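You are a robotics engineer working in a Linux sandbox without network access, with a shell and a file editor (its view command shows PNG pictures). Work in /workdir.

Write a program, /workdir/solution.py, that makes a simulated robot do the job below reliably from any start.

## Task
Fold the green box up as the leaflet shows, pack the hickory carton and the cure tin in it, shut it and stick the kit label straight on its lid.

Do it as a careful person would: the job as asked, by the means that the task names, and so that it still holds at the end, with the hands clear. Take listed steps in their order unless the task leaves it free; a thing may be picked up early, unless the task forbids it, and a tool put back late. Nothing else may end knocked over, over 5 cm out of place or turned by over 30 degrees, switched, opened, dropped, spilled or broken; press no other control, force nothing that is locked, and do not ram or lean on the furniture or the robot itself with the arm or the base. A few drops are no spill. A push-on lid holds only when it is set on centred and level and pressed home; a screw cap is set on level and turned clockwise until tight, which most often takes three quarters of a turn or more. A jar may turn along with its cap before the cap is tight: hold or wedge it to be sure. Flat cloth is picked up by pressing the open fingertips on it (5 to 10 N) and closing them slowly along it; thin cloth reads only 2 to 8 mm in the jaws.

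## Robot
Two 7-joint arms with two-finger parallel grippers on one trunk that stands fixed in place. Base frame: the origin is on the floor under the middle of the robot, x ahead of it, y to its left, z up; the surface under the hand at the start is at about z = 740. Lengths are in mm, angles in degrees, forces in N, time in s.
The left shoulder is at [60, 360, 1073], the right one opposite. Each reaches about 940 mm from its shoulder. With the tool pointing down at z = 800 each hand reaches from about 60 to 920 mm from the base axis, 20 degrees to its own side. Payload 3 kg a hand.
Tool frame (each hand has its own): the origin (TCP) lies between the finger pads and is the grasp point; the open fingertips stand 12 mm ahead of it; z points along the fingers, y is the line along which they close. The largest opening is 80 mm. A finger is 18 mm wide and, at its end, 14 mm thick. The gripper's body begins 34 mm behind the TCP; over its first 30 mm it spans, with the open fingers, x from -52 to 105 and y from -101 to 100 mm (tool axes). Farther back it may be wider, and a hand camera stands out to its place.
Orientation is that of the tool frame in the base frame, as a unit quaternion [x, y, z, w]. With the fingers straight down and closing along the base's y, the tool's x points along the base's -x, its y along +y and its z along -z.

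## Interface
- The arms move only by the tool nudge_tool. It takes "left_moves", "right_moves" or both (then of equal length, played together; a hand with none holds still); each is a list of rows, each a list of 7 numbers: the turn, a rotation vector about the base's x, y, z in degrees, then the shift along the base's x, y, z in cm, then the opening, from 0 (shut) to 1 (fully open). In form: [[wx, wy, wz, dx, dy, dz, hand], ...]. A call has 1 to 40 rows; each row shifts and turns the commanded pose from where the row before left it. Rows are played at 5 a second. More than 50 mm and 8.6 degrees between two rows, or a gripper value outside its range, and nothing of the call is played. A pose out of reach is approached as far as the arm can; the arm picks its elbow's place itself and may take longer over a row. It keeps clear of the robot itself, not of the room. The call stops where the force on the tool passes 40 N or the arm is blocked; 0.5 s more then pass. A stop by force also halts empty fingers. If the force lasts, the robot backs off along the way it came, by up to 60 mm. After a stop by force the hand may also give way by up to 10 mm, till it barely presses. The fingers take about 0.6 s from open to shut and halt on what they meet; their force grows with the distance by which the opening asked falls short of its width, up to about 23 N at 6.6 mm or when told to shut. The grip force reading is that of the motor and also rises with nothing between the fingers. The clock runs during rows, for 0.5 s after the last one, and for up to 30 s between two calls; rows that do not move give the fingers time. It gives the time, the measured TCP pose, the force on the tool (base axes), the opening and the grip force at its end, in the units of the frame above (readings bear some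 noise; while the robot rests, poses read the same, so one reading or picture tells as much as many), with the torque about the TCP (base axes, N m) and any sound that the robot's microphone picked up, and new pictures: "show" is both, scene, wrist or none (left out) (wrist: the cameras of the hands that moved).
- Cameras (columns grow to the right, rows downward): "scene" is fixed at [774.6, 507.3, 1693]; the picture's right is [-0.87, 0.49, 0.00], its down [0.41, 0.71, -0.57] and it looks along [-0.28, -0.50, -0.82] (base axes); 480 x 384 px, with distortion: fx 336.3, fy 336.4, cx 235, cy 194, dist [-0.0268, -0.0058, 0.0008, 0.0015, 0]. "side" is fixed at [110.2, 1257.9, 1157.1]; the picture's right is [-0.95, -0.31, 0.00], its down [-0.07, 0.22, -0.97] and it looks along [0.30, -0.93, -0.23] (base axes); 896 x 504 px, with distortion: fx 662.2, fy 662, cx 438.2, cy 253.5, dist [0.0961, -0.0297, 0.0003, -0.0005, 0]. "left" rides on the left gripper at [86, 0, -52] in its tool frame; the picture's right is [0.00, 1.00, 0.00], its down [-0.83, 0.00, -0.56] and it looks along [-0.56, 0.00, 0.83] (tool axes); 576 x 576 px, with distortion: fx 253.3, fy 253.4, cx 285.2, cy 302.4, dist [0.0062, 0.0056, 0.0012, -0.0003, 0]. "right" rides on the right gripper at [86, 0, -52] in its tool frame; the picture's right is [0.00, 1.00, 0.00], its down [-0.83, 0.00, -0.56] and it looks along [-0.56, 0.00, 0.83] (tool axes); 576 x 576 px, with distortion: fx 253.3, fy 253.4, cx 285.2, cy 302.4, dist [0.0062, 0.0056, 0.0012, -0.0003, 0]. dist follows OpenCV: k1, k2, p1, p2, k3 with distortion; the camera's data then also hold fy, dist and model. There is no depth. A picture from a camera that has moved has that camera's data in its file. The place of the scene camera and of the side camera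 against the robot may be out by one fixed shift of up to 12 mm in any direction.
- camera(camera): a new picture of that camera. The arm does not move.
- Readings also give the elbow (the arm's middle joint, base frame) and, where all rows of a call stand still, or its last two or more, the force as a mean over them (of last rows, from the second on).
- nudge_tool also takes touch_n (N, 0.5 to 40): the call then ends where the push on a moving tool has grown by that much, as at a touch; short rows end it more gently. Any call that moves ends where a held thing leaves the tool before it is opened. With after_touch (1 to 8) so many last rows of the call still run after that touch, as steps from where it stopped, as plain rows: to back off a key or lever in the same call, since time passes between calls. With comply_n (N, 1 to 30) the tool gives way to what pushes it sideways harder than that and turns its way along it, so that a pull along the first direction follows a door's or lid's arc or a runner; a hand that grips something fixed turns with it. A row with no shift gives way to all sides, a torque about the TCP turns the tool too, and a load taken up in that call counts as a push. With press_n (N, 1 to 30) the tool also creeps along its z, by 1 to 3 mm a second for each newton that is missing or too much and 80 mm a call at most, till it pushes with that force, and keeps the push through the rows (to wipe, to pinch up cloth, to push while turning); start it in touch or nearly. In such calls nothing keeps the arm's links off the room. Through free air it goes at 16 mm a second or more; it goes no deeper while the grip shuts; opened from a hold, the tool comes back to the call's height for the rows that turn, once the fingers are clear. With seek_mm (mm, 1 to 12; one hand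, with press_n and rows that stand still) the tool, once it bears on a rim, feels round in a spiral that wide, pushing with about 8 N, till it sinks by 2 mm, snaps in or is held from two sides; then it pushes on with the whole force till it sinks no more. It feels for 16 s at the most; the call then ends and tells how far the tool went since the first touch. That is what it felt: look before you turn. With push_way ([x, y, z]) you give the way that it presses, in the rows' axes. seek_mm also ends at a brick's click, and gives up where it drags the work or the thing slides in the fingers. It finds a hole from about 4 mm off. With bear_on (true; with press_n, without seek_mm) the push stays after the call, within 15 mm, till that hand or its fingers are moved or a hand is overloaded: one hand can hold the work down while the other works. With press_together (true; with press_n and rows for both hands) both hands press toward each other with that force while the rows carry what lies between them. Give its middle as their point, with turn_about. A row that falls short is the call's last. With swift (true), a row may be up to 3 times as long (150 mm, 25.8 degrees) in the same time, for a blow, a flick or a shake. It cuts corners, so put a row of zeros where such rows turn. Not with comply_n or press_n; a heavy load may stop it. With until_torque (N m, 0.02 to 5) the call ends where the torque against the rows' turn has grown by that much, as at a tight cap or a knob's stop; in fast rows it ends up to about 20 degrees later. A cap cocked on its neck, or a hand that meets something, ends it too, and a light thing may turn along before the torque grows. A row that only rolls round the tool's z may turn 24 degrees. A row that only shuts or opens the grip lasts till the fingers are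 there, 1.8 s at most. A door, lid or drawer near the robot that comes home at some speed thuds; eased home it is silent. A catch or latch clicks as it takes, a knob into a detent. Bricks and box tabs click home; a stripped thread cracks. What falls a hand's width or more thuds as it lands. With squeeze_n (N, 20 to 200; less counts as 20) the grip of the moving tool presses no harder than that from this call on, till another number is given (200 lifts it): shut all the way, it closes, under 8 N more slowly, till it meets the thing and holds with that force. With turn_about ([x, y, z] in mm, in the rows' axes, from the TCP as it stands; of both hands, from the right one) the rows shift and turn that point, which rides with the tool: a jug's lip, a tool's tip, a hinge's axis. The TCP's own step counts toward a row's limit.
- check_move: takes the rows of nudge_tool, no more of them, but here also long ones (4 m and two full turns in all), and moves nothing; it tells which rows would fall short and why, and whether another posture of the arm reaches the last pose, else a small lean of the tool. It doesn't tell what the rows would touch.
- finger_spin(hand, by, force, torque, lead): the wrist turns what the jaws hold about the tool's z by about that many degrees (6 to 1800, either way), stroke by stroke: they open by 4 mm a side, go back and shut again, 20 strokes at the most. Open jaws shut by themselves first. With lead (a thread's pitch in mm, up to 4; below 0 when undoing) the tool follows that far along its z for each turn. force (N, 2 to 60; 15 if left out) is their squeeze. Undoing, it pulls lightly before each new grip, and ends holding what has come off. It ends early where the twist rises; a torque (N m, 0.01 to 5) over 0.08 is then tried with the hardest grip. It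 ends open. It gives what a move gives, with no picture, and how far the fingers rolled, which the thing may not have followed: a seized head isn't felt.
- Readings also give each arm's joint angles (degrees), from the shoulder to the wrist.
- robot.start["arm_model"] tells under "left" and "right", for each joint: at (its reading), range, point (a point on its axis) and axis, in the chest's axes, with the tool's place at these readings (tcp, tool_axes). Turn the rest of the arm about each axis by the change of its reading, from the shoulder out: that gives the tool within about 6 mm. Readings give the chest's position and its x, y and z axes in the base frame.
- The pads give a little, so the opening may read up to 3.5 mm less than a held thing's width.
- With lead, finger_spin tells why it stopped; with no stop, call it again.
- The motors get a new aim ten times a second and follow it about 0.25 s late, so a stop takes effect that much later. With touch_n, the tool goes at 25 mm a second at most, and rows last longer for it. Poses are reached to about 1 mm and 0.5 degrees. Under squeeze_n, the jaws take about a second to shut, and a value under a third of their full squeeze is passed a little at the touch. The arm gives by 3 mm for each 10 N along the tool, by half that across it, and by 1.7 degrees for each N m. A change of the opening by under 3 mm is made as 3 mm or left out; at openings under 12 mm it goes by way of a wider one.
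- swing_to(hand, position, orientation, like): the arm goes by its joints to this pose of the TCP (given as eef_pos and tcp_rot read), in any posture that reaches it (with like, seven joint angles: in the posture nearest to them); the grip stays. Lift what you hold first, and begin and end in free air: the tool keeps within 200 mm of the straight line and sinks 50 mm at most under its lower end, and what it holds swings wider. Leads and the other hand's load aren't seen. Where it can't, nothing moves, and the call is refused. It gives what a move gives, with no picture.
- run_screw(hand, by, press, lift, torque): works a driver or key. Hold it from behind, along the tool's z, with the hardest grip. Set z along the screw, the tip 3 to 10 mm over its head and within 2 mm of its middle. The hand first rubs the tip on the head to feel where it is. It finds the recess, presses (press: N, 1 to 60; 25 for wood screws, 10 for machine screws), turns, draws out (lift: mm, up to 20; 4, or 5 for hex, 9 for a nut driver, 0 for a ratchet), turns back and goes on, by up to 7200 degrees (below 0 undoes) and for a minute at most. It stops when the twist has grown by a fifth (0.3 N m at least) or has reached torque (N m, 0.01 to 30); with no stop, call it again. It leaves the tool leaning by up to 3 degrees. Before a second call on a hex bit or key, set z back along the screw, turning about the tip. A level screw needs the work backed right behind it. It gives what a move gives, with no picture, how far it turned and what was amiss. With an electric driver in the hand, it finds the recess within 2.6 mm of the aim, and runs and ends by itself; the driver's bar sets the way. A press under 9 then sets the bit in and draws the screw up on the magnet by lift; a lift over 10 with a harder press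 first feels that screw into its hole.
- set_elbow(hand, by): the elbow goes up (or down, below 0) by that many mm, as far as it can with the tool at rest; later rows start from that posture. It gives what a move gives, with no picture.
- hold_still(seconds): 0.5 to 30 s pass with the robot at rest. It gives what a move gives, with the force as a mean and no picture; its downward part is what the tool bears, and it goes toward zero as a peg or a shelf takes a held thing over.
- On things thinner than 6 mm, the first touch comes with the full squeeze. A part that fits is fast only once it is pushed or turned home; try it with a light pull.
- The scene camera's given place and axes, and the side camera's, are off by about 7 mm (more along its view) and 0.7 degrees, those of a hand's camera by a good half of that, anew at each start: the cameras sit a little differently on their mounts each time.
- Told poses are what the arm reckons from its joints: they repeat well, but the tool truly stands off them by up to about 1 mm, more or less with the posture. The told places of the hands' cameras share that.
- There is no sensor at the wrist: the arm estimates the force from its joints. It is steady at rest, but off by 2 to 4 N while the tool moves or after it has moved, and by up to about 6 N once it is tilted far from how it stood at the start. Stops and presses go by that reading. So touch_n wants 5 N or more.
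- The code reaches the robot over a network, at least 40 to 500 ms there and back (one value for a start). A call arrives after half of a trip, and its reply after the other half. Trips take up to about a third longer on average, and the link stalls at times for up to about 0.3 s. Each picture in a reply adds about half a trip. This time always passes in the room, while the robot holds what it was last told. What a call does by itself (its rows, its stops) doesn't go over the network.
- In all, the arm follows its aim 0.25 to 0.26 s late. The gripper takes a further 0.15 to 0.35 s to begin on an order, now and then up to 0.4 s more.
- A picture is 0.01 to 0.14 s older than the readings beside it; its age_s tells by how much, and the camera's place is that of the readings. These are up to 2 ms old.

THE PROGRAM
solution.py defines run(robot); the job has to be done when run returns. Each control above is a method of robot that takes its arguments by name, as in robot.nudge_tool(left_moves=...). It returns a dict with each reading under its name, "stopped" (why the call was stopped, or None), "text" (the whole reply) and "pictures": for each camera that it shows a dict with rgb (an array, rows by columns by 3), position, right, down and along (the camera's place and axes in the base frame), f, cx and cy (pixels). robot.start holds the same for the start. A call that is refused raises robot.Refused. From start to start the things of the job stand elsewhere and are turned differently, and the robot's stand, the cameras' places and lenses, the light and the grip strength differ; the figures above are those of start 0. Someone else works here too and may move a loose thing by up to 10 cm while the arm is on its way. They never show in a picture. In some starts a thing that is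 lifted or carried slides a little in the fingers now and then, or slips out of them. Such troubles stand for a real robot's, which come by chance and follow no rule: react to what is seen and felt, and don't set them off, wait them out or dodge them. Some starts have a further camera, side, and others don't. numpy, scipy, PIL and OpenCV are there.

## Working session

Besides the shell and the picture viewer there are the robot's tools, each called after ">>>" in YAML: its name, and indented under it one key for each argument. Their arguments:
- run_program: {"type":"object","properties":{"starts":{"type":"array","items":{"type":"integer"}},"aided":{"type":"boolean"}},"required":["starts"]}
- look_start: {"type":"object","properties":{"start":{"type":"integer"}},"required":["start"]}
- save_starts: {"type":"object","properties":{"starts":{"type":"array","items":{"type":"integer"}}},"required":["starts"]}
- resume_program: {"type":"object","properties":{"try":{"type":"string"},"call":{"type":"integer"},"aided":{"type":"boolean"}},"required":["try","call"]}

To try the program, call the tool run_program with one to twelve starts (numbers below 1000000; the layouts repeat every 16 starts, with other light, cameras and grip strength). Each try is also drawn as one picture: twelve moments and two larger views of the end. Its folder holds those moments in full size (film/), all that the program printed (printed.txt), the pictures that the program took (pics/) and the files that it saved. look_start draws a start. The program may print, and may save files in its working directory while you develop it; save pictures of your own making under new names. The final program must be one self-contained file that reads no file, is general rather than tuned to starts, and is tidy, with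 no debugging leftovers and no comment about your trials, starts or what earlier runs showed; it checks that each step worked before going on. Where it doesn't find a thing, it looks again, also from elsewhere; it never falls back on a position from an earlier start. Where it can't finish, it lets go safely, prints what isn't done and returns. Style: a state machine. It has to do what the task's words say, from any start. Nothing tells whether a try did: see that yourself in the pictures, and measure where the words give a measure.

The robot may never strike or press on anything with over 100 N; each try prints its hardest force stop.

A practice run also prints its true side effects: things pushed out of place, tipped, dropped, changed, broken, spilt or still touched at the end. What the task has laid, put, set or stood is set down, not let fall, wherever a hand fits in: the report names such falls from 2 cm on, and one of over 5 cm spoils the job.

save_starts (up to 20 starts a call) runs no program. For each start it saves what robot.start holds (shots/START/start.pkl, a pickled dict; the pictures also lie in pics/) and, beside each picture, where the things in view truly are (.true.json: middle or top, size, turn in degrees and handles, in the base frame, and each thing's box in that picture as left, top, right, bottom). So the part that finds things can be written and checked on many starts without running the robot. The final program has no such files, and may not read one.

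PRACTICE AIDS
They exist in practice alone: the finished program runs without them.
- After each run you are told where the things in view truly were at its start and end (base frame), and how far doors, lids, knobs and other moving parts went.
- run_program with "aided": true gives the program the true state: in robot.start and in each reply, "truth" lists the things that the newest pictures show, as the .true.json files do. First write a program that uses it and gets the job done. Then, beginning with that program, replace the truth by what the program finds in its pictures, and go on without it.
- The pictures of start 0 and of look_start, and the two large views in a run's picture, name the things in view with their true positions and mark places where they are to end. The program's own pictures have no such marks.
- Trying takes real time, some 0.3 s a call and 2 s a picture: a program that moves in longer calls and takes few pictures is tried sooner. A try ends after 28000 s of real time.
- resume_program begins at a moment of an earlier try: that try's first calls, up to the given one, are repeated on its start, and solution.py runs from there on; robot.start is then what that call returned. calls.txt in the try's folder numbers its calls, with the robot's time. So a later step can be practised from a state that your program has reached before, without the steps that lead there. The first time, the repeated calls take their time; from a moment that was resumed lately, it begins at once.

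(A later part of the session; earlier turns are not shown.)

```bash
cd /workdir; cat src/f_job.py
```

```text
# ---------------------------------------------------------------- the job

class Job:
    """The state machine. Each state looks, hands over if its part is done, and else acts and comes again."""

    VISITS = 7

    def __init__(self, robot):
        self.arms = Arms(robot)
        self.mounts = {side: np.zeros(6) for side in SIDES}
        self.visits = Counter()
        self.box = self.room = self.label = None
        self.edge = 0.0        # the x of the table's near edge
        self.lies = {}
        self.packed = set()
        self.views = []        # the pictures of the last look
        self.worked = []       # creases that were bent since the last look
        self.fresh = False     # nothing was touched since the last look
        self.taken_from = None  # the grip at which the carried item was picked up

    def run(self, state=None):
        state = state or self.survey
        while state:
            self.visits[state] += 1
            if self.visits[state] > self.VISITS:
                print(f"Not done: could not {state.__doc__}, so the steps after it were left out too.")
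                break
            try:
                state = state()
            except Trouble as trouble:
                print(f"{state.__name__}: {trouble}")
                self.let_go()
        self.let_go()

    def let_go(self):
        """Put back what is carried, open both hands and take them up."""
        arms = self.arms
        arms.frame, self.fresh = TABLE, False
        for side in sorted(SIDES, key=lambda side: -arms.at(side).tip[2]):
            try:
                if side == LEFT and self.taken_from and arms.gap(LEFT) > arms.asked_gap[LEFT] + 1.5:
                    rise = max(0, 115 - arms.at(LEFT).tip[2])
                    arms.one(LEFT, [moved(arms.at(LEFT), 0, 0, rise), moved(self.taken_from, 0, 0, 100)], step=20)
                    self.set_down(self.taken_from, 80)
                if arms.at(side).tip[2] < 290:
                    clear = drawn_back(arms.at(side), 50)
                    above = moved(clear, 0, 0, max(0, 290 - clear.tip[2]))
                    arms.one(side, [jaws(arms.gap(side) + 24)] * 3 + [clear, above], step=20)
                arms.unwind(side)
            except Trouble as trouble:
                print(f"letting go: {trouble}")
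        self.taken_from = None

    # ------------------------------------------------------------ looking

    def snap(self, paths, step=45):
        """Play {side: waypoints}, come to rest and give the views of these hands."""
        self.arms.both({side: path + [STILL] * 2 for side, path in paths.items()}, step, 8.4, show="wrist")
        return [View(self.arms, side, self.mounts[side]) for side in paths]

    def lookout(self, side, v=20):
        """The way to a place from which this hand's camera sees the whole box."""
        goal, here = mirrored(side, way((250, v, 360), lean(20) * OUTWARD, 80)), self.arms.at(side)
        path = []
        if here.tip[2] < 280:
            path.append(Way(vec(side * max(side * here.tip[0], 230), max(here.tip[1], -30), 290)))
        if (goal.turn * here.turn.inv()).magnitude() > np.radians(130):
            path.append(way((side * 230, v, 320), FORWARD))
        return path + [goal]

    def look(self):
        """Measure the box with both hand cameras, and make its frame the arms' frame."""
        box, arms = self.box, self.arms
        if not self.fresh:
            views = []
            for v in (20, -70, 110):
                middle = placed(box.pose, MIDDLE * (box["back"] < 30))
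                arms.frame = vec(np.clip(middle[0] - 60 * (box["back"] < 30), 420, 600), np.clip(middle[1], 0, 210), WORK_YAW)
                views = self.snap({side: self.lookout(side, v) for side in SIDES})
                if follow_box(box, views, self.worked) > 0.5:
                    break
                if box["back"] < 30 and (blank := find_blank(views)):
                    box.state[:3] = blank.pose
            else:
                raise Trouble("the box does not look as it should")
            for side in SIDES:
                arms.unwind(side)
            self.worked, self.fresh, self.views = [], True, views
        arms.frame = box.pose.copy()
        return box

    def bend(self, creases):
        """Note what the creases should come to in the move that follows."""
        for crease, angle in creases.items():
            self.box[crease] = angle
        self.worked, self.fresh = self.worked + list(creases), False

    def bring_box(self, side, grip, goal):
        if self.is_off(goal, 8, 2):
            self.box.state[:3] = goal
            carry_box(self.arms, side, grip, goal)
        self.fresh = False

    def stands_at(self, goal):
        """Whether the box, its walls rolled, stands at this pose. If not, it is taken there."""
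        if not self.is_off(goal, 25, 6):
            return True
        self.bring_box(RIGHT, pinch_front_wall(self.arms, RIGHT, 90, 36), goal)
        leave_front_wall(self.arms, RIGHT)
        return False

    def is_off(self, goal, distance, angle):
        pose = self.box.pose
        return np.linalg.norm(pose[:2] - goal[:2]) > distance or abs(wrap(pose[2] - goal[2])) > angle

    @property
    def flat_pose(self):
        return vec(self.edge + 165, WORK_Y[LEFT], WORK_YAW)

    @property
    def work_x(self):
        return float(np.clip(500, self.edge + 85, self.edge + 235))

    def work_pose(self, side):
        return vec(self.work_x, WORK_Y[side], WORK_YAW)

    @property
    def shut_pose(self):
        return vec(self.work_x, *SHUT_PLACE[label_hand(self.label)[0]])

    # ------------------------------------------------------------ states

    def survey(self):
        """find the things on the table"""
        again = self.visits[self.survey] - 1
        self.arms.frame, views = vec(35 * (again % 3), 45 * wrap(again, 3), 0), []
        for left, right in (((400, 300, 180), (400, -150, 180)), ((540, 330, 90), (540, -100, 120)),
                            ((540, 200, 269), (540, -200, 270))):
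            views += self.snap({side: [way((x, y, 300), upright(heading), 80)]
                                for side, (x, y, heading) in zip(SIDES, (left, right))})
        self.box = find_blank(views)
        if self.box is None:
            raise Trouble("the blank is not in sight")
        spread = np.r_[20, 20, 10, np.zeros(len(SLOT))]
        fit_edges(self.box, views, spread, (12, 8))
        if fit_edges(self.box, views, spread, mounts=list(self.mounts.values())) < 0.7:
            raise Trouble("the blank is not clearly seen")
        self.edge = find_table_edge(views)
        self.label = find_label(views, self.edge)
        self.lies = {item: find_item(item, views, self.edge) for item in ITEMS}
        if self.label is None or None in self.lies.values():
            raise Trouble("the label, the carton or the tin is not in sight")
        self.room = Room(views, self.edge, self.box.hulls() + [footprint(lie) for lie in self.lies.values()],
                         [placed(self.label.pose, FEEDER)])
        self.arms.one(LEFT, [way((500, 300, 300), upright(180))], step=45, angle=8.4)
        return self.clear_table

    def clear_table(self):
        """move the carton and the tin out of the way"""
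        banned = work_area(slide_paths(self.box.pose, self.flat_pose), self.work_x)
        in_way = [item for item in ITEMS if (banned & Plan.cover([footprint(self.lies[item], -8)])).any()]
        if not in_way:
            return self.place_blank
        item = max(in_way, key=lambda item: self.lies[item].pose[1])
        lie = self.locate(item)
        others = Plan.cover([footprint(self.lies[other], 45) for other in ITEMS if other != item])
        goal = parking_place(lie, banned | others, self.room, self.edge)
        if goal is None:
            raise Trouble(f"there is no room for the {item.name}")
        height = self.pick(item, 17, 34)
        place = way((*goal[:2], height), rot(Z, goal[2]) * ITEM_GRIP)
        self.arms.one(LEFT, [moved(place, 0, 0, 34)])
        self.lies[item] = Lie(goal, lie.size)
        self.set_down(place, 80)
        self.locate(item)
        return self.clear_table

    def place_blank(self):
        """slide the blank to where it is folded"""
        arms = self.arms
        self.look()
        if not self.is_off(self.flat_pose, 20, 5) and abs(self.box.pose[0] - self.flat_pose[0]) < 10:
            return self.raise_front
        plan = next_cage(slide_paths(self.box.pose, self.flat_pose), self.room)
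        if plan is None:
            raise Trouble("there is no way to get at the blank")
        cage, poses = plan

        def caged(stages):
            paths = {}
            for side, (edges, turn) in cage.items():
                inward = -rot(Z, poses[:, 2].mean()).apply(edges[0][1] + edges[1][1])
                paths[side] = [way(in_notch(edges, pose[None], turn, play)[0] + Z * z, cornered(turn, inward), 0)
                               for pose, z, play in stages]
            return paths

        arms.frame, self.fresh = TABLE, False
        arms.both(caged([(poses[0], 150, 9)]), step=45, angle=8.4)
        for side in SIDES:
            arms.unwind(side, 30)
        arms.both(caged([(poses[0], 14, 9)]), step=45)
        arms.both(caged([(poses[0], 1.1, 9), (poses[0], 1.1, 3)]), step=3)
        arms.both(caged([(pose, 1.1, 3) for pose in poses[1:]]), step=11, loaded=True)
        self.box.state[:3] = poses[-1]
        arms.both(caged([(poses[-1], 3, 8), (poses[-1], 150, 8)]), step=40)
        return self.place_blank

    def raise_front(self):
        """fold up the front wall"""
        box = self.look()
        if box["front"] > 58:
            return self.raise_back
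        if box["front"] < 12 and self.is_off(self.flat_pose, 26, 8):
            return self.place_blank
        angle = box["front"]
        self.bend({"front": 86, ("front ear", LEFT): -24, ("front ear", RIGHT): -24})
        fold_front_wall(self.arms, angle)
        return self.raise_front

    def raise_back(self):
        """fold up the back wall"""
        arms, box = self.arms, self.look()
        if box["back"] > 52:
            return self.fold_ears
        slope = box["back"] + 0.75 * box["lid"]
        if slope < 22:
            grip, slope = pinch_front_wall(arms, RIGHT, box["front"]), 27
            self.bring_box(RIGHT, grip, vec(min(self.work_x, self.edge + 175), WORK_Y[LEFT], WORK_YAW))
            self.bend({"back": slope})
            crease_back_wall(arms, grip)
        self.bend({"back": 64})
        fold_back_wall(arms, slope)
        return self.raise_back

    def fold_ears(self):
        """fold in the four ears"""
        arms, box = self.arms, self.look()
        for side in SIDES:
            ears = [ear for ear in ("back ear", "front ear") if box[ear, side] < 58]
            if ears:
                grip = pinch_front_wall(arms, -side, box["front"], 68, 17)
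                self.bring_box(-side, grip, self.work_pose(side))
                arms.press(-side, 8, bear_on=True)
                self.bend({(ear, side): 78 for ear in ears})
                if "back ear" in ears:
                    fold_back_ear(arms, side, box["back"])
                if "front ear" in ears:
                    fold_front_ear(arms, side)
                leave_front_wall(arms, -side)
                return self.fold_ears
        return self.raise_sides

    def raise_sides(self):
        """fold up the side walls"""
        arms, box = self.arms, self.look()
        for side in SIDES:
            if box["outer", side] < 30:
                grip = pinch_front_wall(arms, -side, box["front"])
                self.bring_box(-side, grip, self.work_pose(side))
                self.bend({("outer", side): 42})
                raise_side_flap(arms, side, grip, not box.firm)
                leave_front_wall(arms, -side)
                return self.raise_sides
        return self.roll_right

    def roll_right(self):
        """roll the right wall over its ears"""
        return self.roll(RIGHT, self.roll_right, self.roll_left)

    def roll_left(self):
        """roll the left wall over its ears"""
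        return self.roll(LEFT, self.roll_left, self.pack)

    def is_rolled(self, side):
        return self.box["outer", side] > 80 and self.box["rim", side] + self.box["inner", side] > 160

    def roll(self, side, again, onward):
        arms, box = self.arms, self.look()
        if self.is_rolled(side):
            box.lock(side)
            return onward
        if box["outer", side] < 20:
            return self.raise_sides
        first, grip = not box.firm, None
        if not first or self.is_off(self.work_pose(side), 30, 12):
            grip = pinch_front_wall(arms, -side, box["front"])
            self.bring_box(-side, grip, self.work_pose(side))
        if first and grip:
            leave_front_wall(arms, -side)
            return again
        if first:
            hold_by_tuck(arms, -side, box, 72, 86, 30)
        else:
            arms.press(-side, 10, bear_on=True)
        slope, curled = box["outer", side], box["rim", side] + box["inner", side] > 60
        self.bend({("outer", side): 50, ("rim", side): 45, ("inner", side): 60})
        if curled:
            gather_side_flap(arms, side)
        else:
            curl_side_flap(arms, side, slope)
        if first:
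            arms.press(-side, 7, path=[mirrored(-side, on_tuck(87, 101, 0, 0, 30))], step=8, bear_on=True)
        if seat_side_wall(arms, side):
            box.state[[SLOT[name, side] for name in ("outer", "rim", "inner", "front ear", "back ear")]] = 90
            box["front"] = box["back"] = 90
            self.worked = [("outer", side)]
            if first:
                self.bend({"lid": -8})
                arms.sided(-side, [on_tuck(87, slope, 0, 0, 30) for slope in (95, 88, 81, 74, 67, 60, 67, 74)], step=20)
        leave_side_wall(arms, side)
        (leave_tuck if first else leave_front_wall)(arms, -side)
        return again

    def pack(self):
        """pack the carton and the tin"""
        arms, box = self.arms, self.look()
        self.packed |= {item for item in ITEMS if lies_in_box(item, self.views, box.pose)}
        for item, u in zip(ITEMS, (40, -40)):
            if item not in self.packed:
                self.fresh = False
                self.locate(item)
                height = self.pick(item, 10, 95)
                arms.frame = box.pose.copy()
                turn = lean(-np.sign(u) * 8) * rot(Z, -90) * ITEM_GRIP
                views = self.snap({LEFT: [way((-260, -25, height + 96), turn), way((u, -25, height + 96), turn)]}, 30)
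                held = find_item(item, views, self.edge, 96)
                v = -25 - local(box.pose, held.pose * (1, 1, 0))[1] if held else 0
                arms.ease_in(LEFT, [way((u, v, height + 74), turn), way((u, v + 5, height + 39), turn)])
                self.set_down(way((u, v + 5, height + CARD + 6), turn), self.lies[item].size[1] + 12)
                arms.one(LEFT, [way((u, -30, 115), turn), way((-230, -30, 150), turn)])
                return self.pack
        return self.fold_wings

    def fold_wings(self):
        """fold in the lid's wings"""
        arms, box = self.arms, self.look()
        sides = [side for side in SIDES if box["wing", side] < 66]
        if not sides:
            return self.fold_tuck
        side = sides[0]
        if self.stands_at(self.work_pose(side)):
            self.bend({("wing", side): 85})
            hold_by_tuck(arms, -side, box, 90, 101)
            fold_wing(arms, side, 101)
            leave_tuck(arms, -side)
        return self.fold_wings

    def fold_tuck(self):
        """crease the tuck flap"""
        arms, box = self.arms, self.look()
        if box["tuck"] > 35:
            return self.shut
        if self.stands_at(self.work_pose(RIGHT)):
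            grip = pinch_front_wall(arms, LEFT, 90, 36)
            arms.press(LEFT, 10, bear_on=True)
            hold_by_tuck(arms, RIGHT, box, 90, 88, 45)
            self.bend({"lid": -28, "tuck": 53})
            fold_tuck(arms, RIGHT, 45)
            leave_tuck(arms, RIGHT)
            self.bring_box(LEFT, grip, self.shut_pose)
            leave_front_wall(arms, LEFT)
        return self.fold_tuck

    def shut(self):
        """shut the lid"""
        arms, box = self.arms, self.look()
        if box.lid_slope > 168:
            return self.stick_label
        if not self.stands_at(self.shut_pose):
            return self.shut
        slope, tuck = box.lid_slope, box["tuck"]
        self.bend({"lid": 90})
        box["tuck"] = box["wing", LEFT] = box["wing", RIGHT] = 90
        shut_lid(arms, slope, tuck)
        return self.shut

    def stick_label(self):
        """stick the label on the lid"""
        arms, box = self.arms, self.look()
        self.fresh = False
        side, turn = self.face_label()
        peel_label(arms, side, turn)
        if fit_edges(Label(self.label.pose, self.label.state[3]), self.snap({side: []}), vec(3, 3, 2, 0)) > 0.6:
            raise Trouble("the label is still on its feeder")
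        arms.frame = box.pose.copy()
        lay_label(arms, side, turn, 89)
        return self.finish

    def finish(self):
        """check the result"""
        if self.look().lid_slope < 168:
            print("Not done: the lid has come open again.")
        elif not self.label_on_lid():
            print("Not done: the label does not lie straight in its place on the lid.")

    # ------------------------------------------------------------ items and label

    def face_label(self):
        """Measure the label from near by, and make its frame the arms' frame. Gives the hand and its turn."""
        arms = self.arms
        side, turn = label_hand(self.label)
        if side == LEFT:
            arms.frame = TABLE
            arms.one(RIGHT, [way((520, -400, 360), upright(270)), way((440, -760, 340), upright(270))], step=45)
            arms.one(LEFT, [way((440, 0, 280), upright(90))], step=45)
        arms.frame = self.label.pose.copy()
        views = self.snap({side: [mirrored(side, way((-30, 0, 205), turn, 80))]})
        if fit_edges(self.label, views, vec(6, 6, 3, 0)) < 0.6:
            arms.frame = TABLE
            for x, y in ((560, -200), (460, -80)):
                views += self.snap({side: [way((x, y, 300), upright(180 + 90 * side))]})
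            self.label = find_label(views, self.edge) or self.label
            raise Trouble("the label is not where it was")
        arms.frame = self.label.pose.copy()
        return side, turn

    def label_on_lid(self):
        pose = self.box.pose
        label = Label(vec(*placed(pose, LABEL_SPOT)[:2], pose[2]), LABEL_SPOT[2])
        return fit_edges(label, self.views, vec(6, 6, 4, 0)) > 0.6 and abs(label.pose[2] - pose[2]) < 5

    def locate(self, item):
        """Look at an item from near by; where it is gone, look for it all over the left of the table."""
        self.arms.frame, views = TABLE, []
        x, y = self.lies[item].pose[:2]
        for spot, heading in (((np.clip(x - 20, 400, 760), np.clip(y, 200, 620), 190), 180), ((450, 300, 300), 180),
                              ((600, 330, 300), 90), ((600, 200, 300), 180), ((600, 250, 300), 260)):
            views += self.snap({LEFT: [way(spot, upright(heading), 80)]})
            lie = find_item(item, views, self.edge)
            if lie:
                self.lies[item] = lie
                return lie
        raise Trouble(f"the {item.name} is not in sight")

    def pick(self, item, depth, lift):
        """Take an item across its width with the left hand and lift it. Gives the fingertips' height on it."""
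        arms = self.arms
        for _ in range(3):
            pose, size = self.lies[item]
            headings = [180 + wrap(pose[2] + flip - 180) for flip in (0, 180)]
            heading = max((h for h in headings if 70 <= h <= 265),
                          key=lambda h: min(20, self.room.clearance(pose * (1, 1, 0) + hand_footprint(h)).min()) - abs(h - 180) / 100)
            grip = way((*pose[:2], size[2] - depth), rot(Z, heading) * ITEM_GRIP, 80)
            lie = find_item(item, self.snap({LEFT: [moved(grip, 0, 0, depth + z) for z in (120, 60)]}), self.edge)
            if lie is None:
                self.locate(item)
                continue
            self.lies[item] = lie
            if np.linalg.norm(lie.pose[:2] - pose[:2]) < 8 and abs(wrap(lie.pose[2] - pose[2], 180)) < 6:
                break
        else:
            raise Trouble(f"the {item.name} does not keep still")
        arms.one(LEFT, [moved(grip, 0, 0, depth + 8)])
        arms.ease_in(LEFT, [grip])
        arms.one(LEFT, [jaws(size[1] - 6)] * 2)
        if abs(arms.gap(LEFT) - size[1] + 1.5) > 3:
            raise Trouble(f"the {item.name} is not in the jaws")
        self.taken_from = grip._replace(gap=None)
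        arms.one(LEFT, [moved(self.taken_from, 0, 0, lift)])
        return grip.tip[2]

    def set_down(self, place, gap):
        """Lower the carried item until it stands, at place or a little above it, and let go."""
        arms = self.arms
        arms.one(LEFT, [moved(place, 0, 0, 14)])
        arms.one(LEFT, [moved(place, 0, 0, -1)], step=4, touch_n=6)
        arms.one(LEFT, [jaws(gap)] * 3 + [moved(place, 0, 0, 55)._replace(gap=gap)])
        self.taken_from = None


def run(robot):
    Job(robot).run()
```

```bash
cd /workdir; cat src/d_plan.py dev/dbg.py dev/dry.py
```

```text
# ---------------------------------------------------------------- where things go

WORK_YAW = -90.0                       # the front wall faces the robot
WORK_Y = {LEFT: 120.0, RIGHT: 205.0}   # where the box stands while a hand works beside that side
SHUT_PLACE = {LEFT: (20.0, -70.0), RIGHT: (50.0, WORK_YAW)}  # y and yaw, by the hand that brings the label
MIDDLE = vec(0, 60, 0)                 # of the flat blank
CAGES = (("front", "back"), ("front", "tuck"), ("front", "wing"), ("wing", "wing"))


def in_reach(side, points, nearest=310):
    """Whether the hand gets to these points with its fingers down."""
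    distance = np.linalg.norm(points[..., :2] - SHOULDER[side], axis=-1)
    return (distance > nearest) & (distance < 785)


def hand_footprint(heading):
    """Points round the hand's body and camera, seen from above, from the middle of the fingertips."""
    points = [(x, y, 0) for x in (-31, 31) for y in (-100, -50, 0, 50, 100)] + [(-52, 0, 0), (70, 0, 0), (106, 0, 0)]
    return upright(heading).apply(points)


def finger_extent(turn, normal):
    """How far the shut fingers stand out from their middle along a level direction."""
    return 9 * np.abs(normal @ turn.apply(X)) + 14 * np.abs(normal @ turn.apply(Y))


def slide_paths(start, goal):
    """Ways for the flat blank, as poses: over to where it can turn freely, round, and on to its goal."""
    turn = wrap(goal[2] - start[2])
    first, last = placed(start, MIDDLE) + Z * start[2], placed(goal, MIDDLE) + Z * (start[2] + turn)
    paths = []
    for nearer in (0, 25, 50, 75, 100):
        pivot = last - X * nearer
        keys = [first, pivot - Z * turn, pivot, last] if abs(turn) > 45 or nearer else [first, last]
        path = np.vstack([first] + [np.linspace(old, new, int(np.linalg.norm((new - old) / (20, 20, 5))) + 2)[1:]
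                                    for old, new in zip(keys, keys[1:])])
        paths.append(path - rot(Z, path[:, 2:]).apply(MIDDLE))
    return paths


def notch(kind, side):
    """An inner corner of the blank's outline: a point and an outward normal for each of its edges."""
    edges = {"front": (((167, -80, 0), X), ((180, -66, 0), -Y)),
             "back": (((167, 80, 0), X), ((180, 66, 0), Y)),
             "wing": (((142, 126.6, 0), vec(0.073, 0.997, 0)), ((130, 153, 0), vec(0.843, -0.539, 0))),
             "tuck": (((95, 280, 0), X), ((97, 254.7, 0), vec(0.332, 0.943, 0)))}[kind]
    return [(vec(*point) * (side, 1, 1), normal * (side, 1, 1)) for point, normal in edges]


def in_notch(edges, poses, turn, play):
    """Where the shut fingers stand in a notch of the blank at these poses, play away from both edges."""
    yaws = rot(Z, poses[:, 2:])
    normals = np.stack([yaws.apply(normal) for _, normal in edges], axis=1)
    points = np.stack([yaws.apply(point) + poses * (1, 1, 0) for point, _ in edges], axis=1)
    levels = np.sum(normals * points, axis=2) + finger_extent(turn, normals) + play
    return np.linalg.solve(normals[..., :2], levels[..., None])[..., 0] @ np.eye(2, 3)


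def run_lengths(flags):
    """For each entry, how many in a row are set from there on."""
    stops = np.where(np.r_[flags, False], len(flags), np.arange(len(flags) + 1))
    return np.minimum.accumulate(stops[::-1])[:0:-1] - np.arange(len(flags))


def cages_along(path, room):
    """Cover a path with cages: a finger of each hand in two opposite notches of the blank.

    Gives, for each stretch, {side: (notch, turn)} and its poses. The last may end short of the goal.
    """
    options = []
    for (near, far), flip, order in product(CAGES, SIDES, (1, -1)):
        notches = dict(zip(SIDES, (notch(near, flip), notch(far, -flip))[::order]))
        turns, lengths, tips = {}, {}, {}
        for side in SIDES:
            turns[side], runs = [], []
            for heading in (180, 150, 210, 120, 240, 180 + 90 * side):
                tips[side] = in_notch(notches[side], path, upright(heading), 6)
                clearance = room.clearance(tips[side][:, None] + hand_footprint(heading)).min(axis=1)
                turns[side].append(upright(heading))
                runs.append(run_lengths(in_reach(side, tips[side]) & (clearance > 5)))
            lengths[side] = np.array(runs)
        across = unit(tips[LEFT] - tips[RIGHT])[:, 1]
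        length = np.min([run_lengths(across > cos(58))] + [lengths[side].max(axis=0) for side in SIDES], axis=0)
        options.append((length + 0.3 * np.maximum(across, 0) + 0.5 * (far != "wing"), notches, turns, lengths))
    stretches, first = [], 0
    while first < len(path) - 1:
        merit, notches, turns, lengths = max(options, key=lambda option: option[0][first])
        count = int(merit[first])
        if count < 2:
            break
        cage = {side: (notches[side], turns[side][np.argmax(lengths[side][:, first] >= count)]) for side in SIDES}
        stretches.append((cage, path[first:first + count]))
        first += count - 1
    return stretches


def next_cage(paths, room):
    """The first stretch of the best of these paths; None if the hands cannot get at the blank."""
    def cost(plan):
        rank, stretches = plan
        return np.linalg.norm((stretches[-1][1][-1] - paths[rank][-1]) / (8, 8, 1)) + len(stretches) + 0.3 * rank

    plans = [(rank, stretches) for rank, path in enumerate(paths) if (stretches := cages_along(path, room))]
    return min(plans, key=cost)[1][0] if plans else None


def work_area(paths, work_x):
    """The cells that the blank, the box and the hands beside them will pass over."""
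    hulls = [hull for pose in np.vstack(paths[::2]) for hull in Box.flat(pose).hulls()]
    hulls.append(block((work_x - 75, work_x + 135), (0, WORK_Y[LEFT] + 345), [0]))
    hulls.append(block((work_x - 140, work_x + 300), (0, WORK_Y[RIGHT] + 150), [0]))
    return ndimage.distance_transform_edt(~Plan.cover(hulls)) * Plan.CELL < 30


def footprint(lie, margin=0):
    return placed(lie.pose, slab(lie.size[0] + 2 * margin, lie.size[1] + 2 * margin, 0, 0))


def parking_place(lie, banned, room, edge):
    """The nearest pose at which an item is out of the way and the left hand has room; or None."""
    grid = np.stack(np.meshgrid(Plan.xs, Plan.ys, [0.0], indexing="ij"), axis=-1)[:, :, 0]
    usable = in_reach(LEFT, grid, 370) & in_reach(LEFT, grid + 20 * X) & (grid[..., 0] > edge + 75) & (grid[..., 0] < edge + 480) & (grid[..., 1] > 0)
    best = np.inf, None
    for heading in (90, 135, 180, 225):
        covered = correlate(banned.astype(np.float32), Plan.stencil([slab(*lie.size[:2], 0, 0)], heading, 80))
        spots = grid[usable & (covered < 0.5)]
        clearance = room.clearance(spots[:, None] + hand_footprint(heading)).min(axis=1)
        costs = np.linalg.norm(spots[:, :2] - lie.pose[:2], axis=1) + 10 * np.maximum(60 - clearance, 0)
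        costs[clearance < 10] = np.inf
        if len(costs) and costs.min() < best[0]:
            best = costs.min(), vec(*spots[np.argmin(costs), :2], heading)
    return best[1]


# ================================================================ DEBUG LAYER
import os as _os, pickle as _pk, sys as _sys, time as _time, base64 as _b64, zlib as _zl, traceback as _tb
np.set_printoptions(precision=1, suppress=True, linewidth=250, formatter={'float': lambda x: '%.0f' % x})
_log = open('log.txt', 'w')
def print(*a):
    _log.write(' '.join(str(x) for x in a)+'\n'); _log.flush()
_NAMES = {'front': 'front wall', 'back': 'back wall', 'lid': 'lid', 'tuck': 'tuck flap', 'outer': 'outer wall', 'rim': 'wall top', 'inner': 'inner wall', 'front ear': 'front ear', 'back ear': 'back ear', 'wing': 'lid wing'}
_SH = {'front': 'F', 'back': 'B', 'lid': 'lid', 'tuck': 'tk', 'outer': 'O', 'rim': 'T', 'inner': 'I', 'front ear': 'fe', 'back ear': 'be', 'wing': 'w'}
def _tn(c): return 'green box '+(_NAMES[c] if isinstance(c, str) else HAND[c[1]]+' '+_NAMES[c[0]])
def _sh(c): return _SH[c] if isinstance(c, str) else HAND[c[1]][0].upper()+_SH[c[0]]
class _D: n = 0; job = None; truth = {}; fresh = {}; looks = 0; reading = None
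def _where():
    f = _sys._getframe(2); out = []
    while f and f.f_code.co_name != 'run':
        if f.f_code.co_name not in ('both', 'one', 'sided', 'press', 'ease_in', 'call', '<lambda>', '<dictcomp>') and not f.f_code.co_name.startswith('_'): out.append('%s:%d' % (f.f_code.co_name, f.f_lineno))
        f = f.f_back
    return out[0] if out else ''
class _Spy:
    def __init__(s, robot): s.r = robot; s.start = robot.start; s.Refused = robot.Refused
    def __getattr__(s, name):
        def call(**kw):
            _D.n += 1; r = getattr(s.r, name)(**kw)
            if name != 'nudge_tool':
                print('  #%d %s %s' % (_D.n, name, r['text'][:150].replace('\n', ' / ') if name == 'check_move' else (np.array(kw['like']), np.array(r[kw['hand']+'_joint angles'])) if name == 'swing_to' else '')); return r
            _D.fresh = {t['name']: t for t in r.get('truth') or []}; _D.truth.update(_D.fresh); a = _D.job.arms; old = a.reading; a.reading = _D.reading = r
            t = '  #%d %s t=%.0f' % (_D.n, _where(), r['time_s'])
            for side in SIDES:
                if HAND[side]+'_moves' in kw: t += ' | %s%s F%s g%.1f' % (HAND[side][0], np.array2string(a.at(side).tip, formatter={'float': lambda x: '%.1f' % x}), a.force(side), a.gap(side))
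            a.reading = old
            if r['stopped']: t += ' TOUCH' if 'as much as was asked' in r['stopped'] else ' STOP: '+str(r['stopped'])[:200]
            extra = [l for l in r['text'].split('\n') if not l.startswith(('left_', 'right_', 'time_s', 'chest', 'left joints', 'right joints', 'stops so far')) and l.strip() and l != r['stopped']]
            if 'out of reach' in r['text'] or 'blocked' in r['text'] or any(r[h+'_joint angles'][5] < 18 or r[h+'_joint angles'][3] > 160 or abs(r[h+'_joint angles'][2]) > 75 for h in ('left', 'right') if h+'_moves' in kw): t += ' J%s%s' % (np.array(r['left_joint angles']), np.array(r['right_joint angles']))
            if extra: t += ' || '+' / '.join(extra)[:250]
            b = _D.fresh.get('green box')
            if b:
                t += ' ## '+' '.join('%s=%.0f' % (_sh(c), _D.fresh[_tn(c)]['now']) for c in SLOT if _tn(c) in _D.fresh and 1.5 < abs(_D.fresh[_tn(c)]['now']) and not (abs(_D.fresh[_tn(c)]['now']-90) < 1.5 and c[0] in ('outer', 'rim', 'inner', 'front ear', 'back ear')))
                t += ' box%s y%.0f' % (local(a.frame, vec(*b['centre']))[:2], wrap(b['yaw']-a.frame[2])) + (' tilt%d' % b['tilt'] if b['tilt'] else '')
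            l = _D.fresh.get('kit label')
            if l and _where().startswith(('peel', 'lay', 'press_on', 'face_l')): t += ' label%s y%.1f t%d' % (np.array2string(local(a.frame, vec(*l['centre']))-Z*740, formatter={'float': lambda x: '%.1f' % x}), wrap(l['yaw']-a.frame[2]), l['tilt'])
            print(t); return r
        return call
def _pack_reading(r):
    r = {k: v for k, v in r.items() if k != 'arm_model'}
    r['pictures'] = {k: dict(p, rgb=cv2.imencode('.png', np.asarray(p['rgb']))[1]) for k, p in r['pictures'].items()}
    return r
_follow = follow_box
def follow_box(box, views, worked=(), **kw):
    prior = box.state.copy(); seen = box.last_seen.copy(); t0 = _time.process_time(); q = _follow(box, views, worked, **kw); T = _D.fresh; _D.looks += 1
    _pk.dump(dict(reading=_pack_reading(_D.reading), prior=prior, last_seen=seen, worked=list(worked), mounts=_D.job.mounts, result=box.state.copy(), firm=box.firm, truth=dict(_D.truth), kw=kw), open('look%03d.pkl' % _D.n, 'wb'))
    t = 'LOOK #%d q=%.2f %s cpu%.1f' % (_D.n, q, box.pose, _time.process_time()-t0)
    if 'green box' in T: t += ' err[%.1f %.1f %.1f]' % (*(box.pose[:2]-T['green box']['centre'][:2]), wrap(box.pose[2]-T['green box']['yaw']))
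    for c in SLOT:
        tr = T.get(_tn(c), {}).get('now')
        if (abs(box[c]) > 3 or abs(tr or 0) > 3) and not (abs(box[c]-90) < 4 and abs((tr or 90)-90) < 4 and not isinstance(c, str)): t += ' %s=%.0f' % (_sh(c), box[c])+('(%.0f)' % tr if tr is not None and abs(tr-box[c]) > 3 else '')
    print(t)
    if CHEAT and 'green box' in T:
        for c in SLOT:
            if _tn(c) in T and abs(T[_tn(c)]['now']-box[c]) > 6: box[c] = T[_tn(c)]['now']
        if np.linalg.norm(box.pose[:2]-T['green box']['centre'][:2]) > 4: box.state[:3] = (*T['green box']['centre'][:2], T['green box']['yaw'])
        return 1
    return q
_find_item = find_item
def find_item(item, views, *a, **k):
    lie = _find_item(item, views, *a, **k); T = _D.truth.get(item.name)
    if len(a) > 1 or not lie: _pk.dump(dict(reading=_pack_reading(_D.reading), mounts=_D.job.mounts, args=a, item=item.name), open('item%03d.pkl' % _D.n, 'wb'))
    print('ITEM', item.name, lie and (lie.pose, lie.size[2]), T and lie and 'err[%.1f %.1f %.1f]' % (*(lie.pose[:2]-T['centre'][:2]), wrap(lie.pose[2]-T['yaw'], 180))); return lie
def _save_job(job, name):
    d = {k: v for k, v in job.__dict__.items() if k not in ('arms', 'views', 'visits', 'taken_from')}
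    d['box'] = job.box and job.box.state; d['firm'] = job.box and job.box.firm; d['label'] = job.label and job.label.state; d['room'] = job.room and np.clip(job.room.distance, -60, 120).round().astype(np.int8)
    d['lies'] = {i.name: l and tuple(l) for i, l in job.lies.items()}; d['packed'] = [i.name for i in job.packed]; d['asked'] = job.arms.asked_gap; d['state'] = name; d['n'] = _D.n
    open('state%03d.bin' % _D.n, 'wb').write(_b64.b64encode(_zl.compress(_pk.dumps(d))))
def _load_job(job, blob):
    d = _pk.loads(_zl.decompress(_b64.b64decode(blob))); N = {i.name: i for i in ITEMS}
    job.arms.asked_gap = d.pop('asked'); name = d.pop('state'); _D.n = d.pop('n'); job.__dict__.update(d); job.fresh = False
    job.box = Box(d['box']); job.box.firm = job.__dict__.pop('firm', set()); job.label = Label(d['label'][:3], d['label'][3]); job.room = Room.__new__(Room); job.room.distance = d['room'].astype(float)
    job.lies = {N[k]: Lie(*l) for k, l in d['lies'].items()}; job.packed = {N[k] for k in d['packed']}
    return getattr(job, FIRST or name)
class _End(BaseException): pass
def _wrap_state(name):
    f = getattr(Job, name)
    def g(self):
        if name == STOP_AT: raise _End
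        _save_job(self, name); print('STATE %s #%d t=%.0f' % (name, _D.n, self.arms.reading['time_s']))
        try: return f(self)
        except Trouble as e:
            print('TROUBLE', name, e); _D.troubles = getattr(_D, 'troubles', 0)+1
            if _D.troubles > MAX_TROUBLE: raise _End
            raise
    g.__name__ = name; g.__doc__ = f.__doc__; setattr(Job, name, g)
for _n, _f in list(vars(Job).items()):
    if callable(_f) and (_f.__doc__ or 'A')[0].islower() and not _n.startswith('_'): _wrap_state(_n)
def run(robot):
    job = _D.job = Job(_Spy(robot))
    try: job.run(_load_job(job, BLOB) if BLOB else None)
    except _End: print('END')
    except Exception: print(_tb.format_exc())
    T = _D.truth
    if 'green box' in T and 'kit label' in T:
        p = vec(*T['green box']['centre'][:2], T['green box']['yaw']); print('RESULT', *['%s%s y%.0f t%d;' % (n, local(p, vec(*T[n]['centre']))-Z*740, wrap(T[n]['yaw']-p[2], 180 if n != 'kit label' else 360), T[n]['tilt']) for n in ('kit label', 'cure tin', 'hickory carton') if n in T], *['%s=%.0f' % (_sh(c), T[_tn(c)]['now']) for c in SLOT if _tn(c) in T and abs(T[_tn(c)]['now']-90) > 4])
    print('FINISHED #%d t=%.0f' % (_D.n, job.arms.reading['time_s']))
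"""dry run from a saved survey: ideal robot with min-norm joint tracking; vision replaced by what the job expects"""
import sys, os, pickle, numpy as np, glob, zlib, base64, linecache, re
sys.path.insert(0, '/workdir/dev'); from stub import Stub; import kin
os.chdir('/workdir/tmp'); G = {}
SRC = ''.join(open('/workdir/src/'+f).read() for f in sorted(os.listdir('/workdir/src'))); LINES = SRC.split('\n')
exec(compile(SRC, 'sol', 'exec'), G); globals().update(G)
np.set_printoptions(precision=0, suppress=True, linewidth=250, formatter={'float': lambda x: '%.0f' % x})
k = int(sys.argv[1]); f = [f for f in sorted(glob.glob('/workdir/runs/*/state00[1-9].bin')) if int(re.search(r'start(\d+)', f)[1]) % 16 == k][-1]
d = pickle.loads(zlib.decompress(base64.b64decode(open(f).read()))); r = Stub(k); job = Job(r); N = {i.name: i for i in ITEMS}
job.box = Box(d['box']); job.label = Label(d['label'][:3], d['label'][3]); job.room = Room.__new__(Room); job.room.distance = d['room'].astype(float)
job.lies = {N[n]: Lie(*l) for n, l in d['lies'].items()}; job.edge = d['edge']
def snap(self, paths, step=45):
    self.arms.both({s: p+[STILL]*2 for s, p in paths.items()}, step=45, angle=8.4); return []
Job.snap = snap
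G['follow_box'] = lambda *a, **k: 1; G['fit_edges'] = lambda *a, **k: sys._getframe(1).f_code.co_name != 'stick_label'; PK = []; G['lies_in_box'] = lambda item, *a: job.visits[job.pack] > 1+ITEMS.index(item)
G['find_item'] = lambda item, views, *a, **k: job.lies[item] if len(a) < 2 else None
if os.path.exists('/workdir/dev/dry_x.py'): exec(open('/workdir/dev/dry_x.py').read())
Arms.force = lambda self, side: vec(0, 0, 0) if 'idle =' in LINES[sys._getframe(1).f_lineno-1] else vec(0, -8, 0)
def stack():
    f = sys._getframe(2); names = []
    while f: names.append(f.f_code.co_name); f = f.f_back
    return [n for n in names if n not in ('both', 'one', 'sided', 'press', 'snap', 'nudge_tool', 'play', 'drive', 'g', '<module>', 'run')]
def hook(s, l, rr, kw):
    names = stack(); s.r['text'] = 'click' if 'seat_side_wall' in names and 'press_n' in kw else ''
    if 'ease_in' in names or 'place_blank' in names: s.r['stopped'] = None
    if 'pick' in names and s.r['left_finger_gap'] < 70: s.r['left_finger_gap'] += 4.5
    for h, m in (('left', l), ('right', rr)):
        if m and 'pinch' in names: s.r[h+'_finger_gap'] = 3
        s.r[h+'_joint angles'] = list(Q[h][0])
NEAR = {}; Q = {h: kin.track(h, np.array(r.start[h+'_eef_pos']), Rotation.from_quat(r.start[h+'_tcp_rot']), np.array(r.start[h+'_joint angles'])) for h in HAND.values()}
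def rowhook(old, l, rr):
    n = stack(); name = n[0]+('<'+n[1] if n[0] in ('hold_down', 'pinch', 'unpinch', 'look', 'pinch_front_wall', 'hold_by_tuck', 'carry_box', 'press_on_lid') else '')
    P = {h: [np.array(old[h+'_eef_pos']), Rotation.from_quat(old[h+'_tcp_rot']), old[h+'_finger_gap']] for h in ('left', 'right')}
    e = NEAR.setdefault(name, dict(hands=999, arm=999, joint=99, j='', j3=0, err=0, j6=99, fast=0))
    for i in range(len(l or rr)):
        for h, m in (('left', l), ('right', rr)):
            if not m: continue
            P[h] = [P[h][0]+10*np.array(m[i][3:6]), Rotation.from_rotvec(m[i][:3], degrees=True)*P[h][1], 80*m[i][6]]
            if any(m[i][:6]):
                q0 = Q[h][0]; Q[h] = q, err, mar, _ = kin.track(h, P[h][0], P[h][1], Q[h][0], 6); e['err'] = max(e['err'], err)
                if q[5] < e['j6']: e['j6'] = q[5]; e['j6h'] = h[0]
                e['fast'] = max(e['fast'], np.abs(q-q0).max())
                if os.environ.get('TRACE') and os.environ['TRACE'] in name and i % 3 == 0: print(name, r.n, h[0], P[h][0], q, '%.0f' % err)
                if mar.min() < e['joint']: e['joint'] = mar.min(); e['j'] = '%s j%d' % (h[0], mar.argmin()+1)
                if abs(q[2]) > abs(e['j3']): e['j3'] = q[2]; e['q'] = h[0]+str(q)
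        T = [(p+R.apply([0, 0, 12]), R, g) for p, R, g in P.values()]
        e['arm'] = min(e['arm'], kin.bodydist(T[0], Q['right'][3]), kin.bodydist(T[1], Q['left'][3]))
        if 'hands' in sys.argv and np.linalg.norm(T[0][0]-T[1][0]) < 260 and i % 2 == 0: e['hands'] = min(e['hands'], kin.handhand(*T)[0])
def swing_to(hand, position, orientation, like):
    q = np.array(like)
    for _ in range(6): q[0] += q[2]-like[2]; q[2] = like[2]; Q[hand] = kin.track(hand, np.array(position), Rotation.from_quat(orientation), q, 30); q = Q[hand][0].copy()
    r.r = dict(r.r); r.r[hand+'_joint angles'] = list(q); r.swings += 1; return r.r
def check_move(**kw):
    (key, rows), = kw.items(); h = key[:-6]; p, R, q = np.array(r.r[h+'_eef_pos']), Rotation.from_quat(r.r[h+'_tcp_rot']), Q[h][0]
    for w in rows:
        for _ in range(10): p = p+np.array(w[3:6]); R = Rotation.from_rotvec(np.array(w[:3])/10, degrees=True)*R; q, err, mar, _ = kin.track(h, p, R, q, 10)
        if err > 3: return {'text': ''}
    return {'text': 'every row is in reach'}
r.rowhook = rowhook; r.hook = hook; r.swing_to = swing_to; r.check_move = check_move; r.swings = 0
for n, f in list(vars(Job).items()):
    if callable(f) and (f.__doc__ or 'A')[0].islower() and not n.startswith('_'):
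        def g(self, f=f, n=n):
            if 'v' in sys.argv: print(n, r.n, '%.0f' % r.r['time_s'], self.box.pose, [l.pose for l in self.lies.values()] if n == 'clear_table' else '')
            return f(self)
        g.__name__ = n; g.__doc__ = f.__doc__; setattr(Job, n, g)
job.run(job.clear_table); print('layout', k, 'calls', r.n, 'rows', r.rows, 'swings', r.swings, 'time %.0f' % r.r['time_s'])
for n, e in NEAR.items():
    if e['hands'] < 15 or e['arm'] < 105 or e['joint'] < 5 or abs(e['j3']) > 60 or e['err'] > 3 or e['j6'] < 9: print('  %-30s hands %3.0f arm %3.0f margin %.0f %s err %.0f j6 %.0f%s fast %.0f %s' % (n, e['hands'], e['arm'], e['joint'], e['j'], e['err'], e['j6'], e.get('j6h'), e['fast'], e['q'] if abs(e['j3']) > 60 else ''))
```

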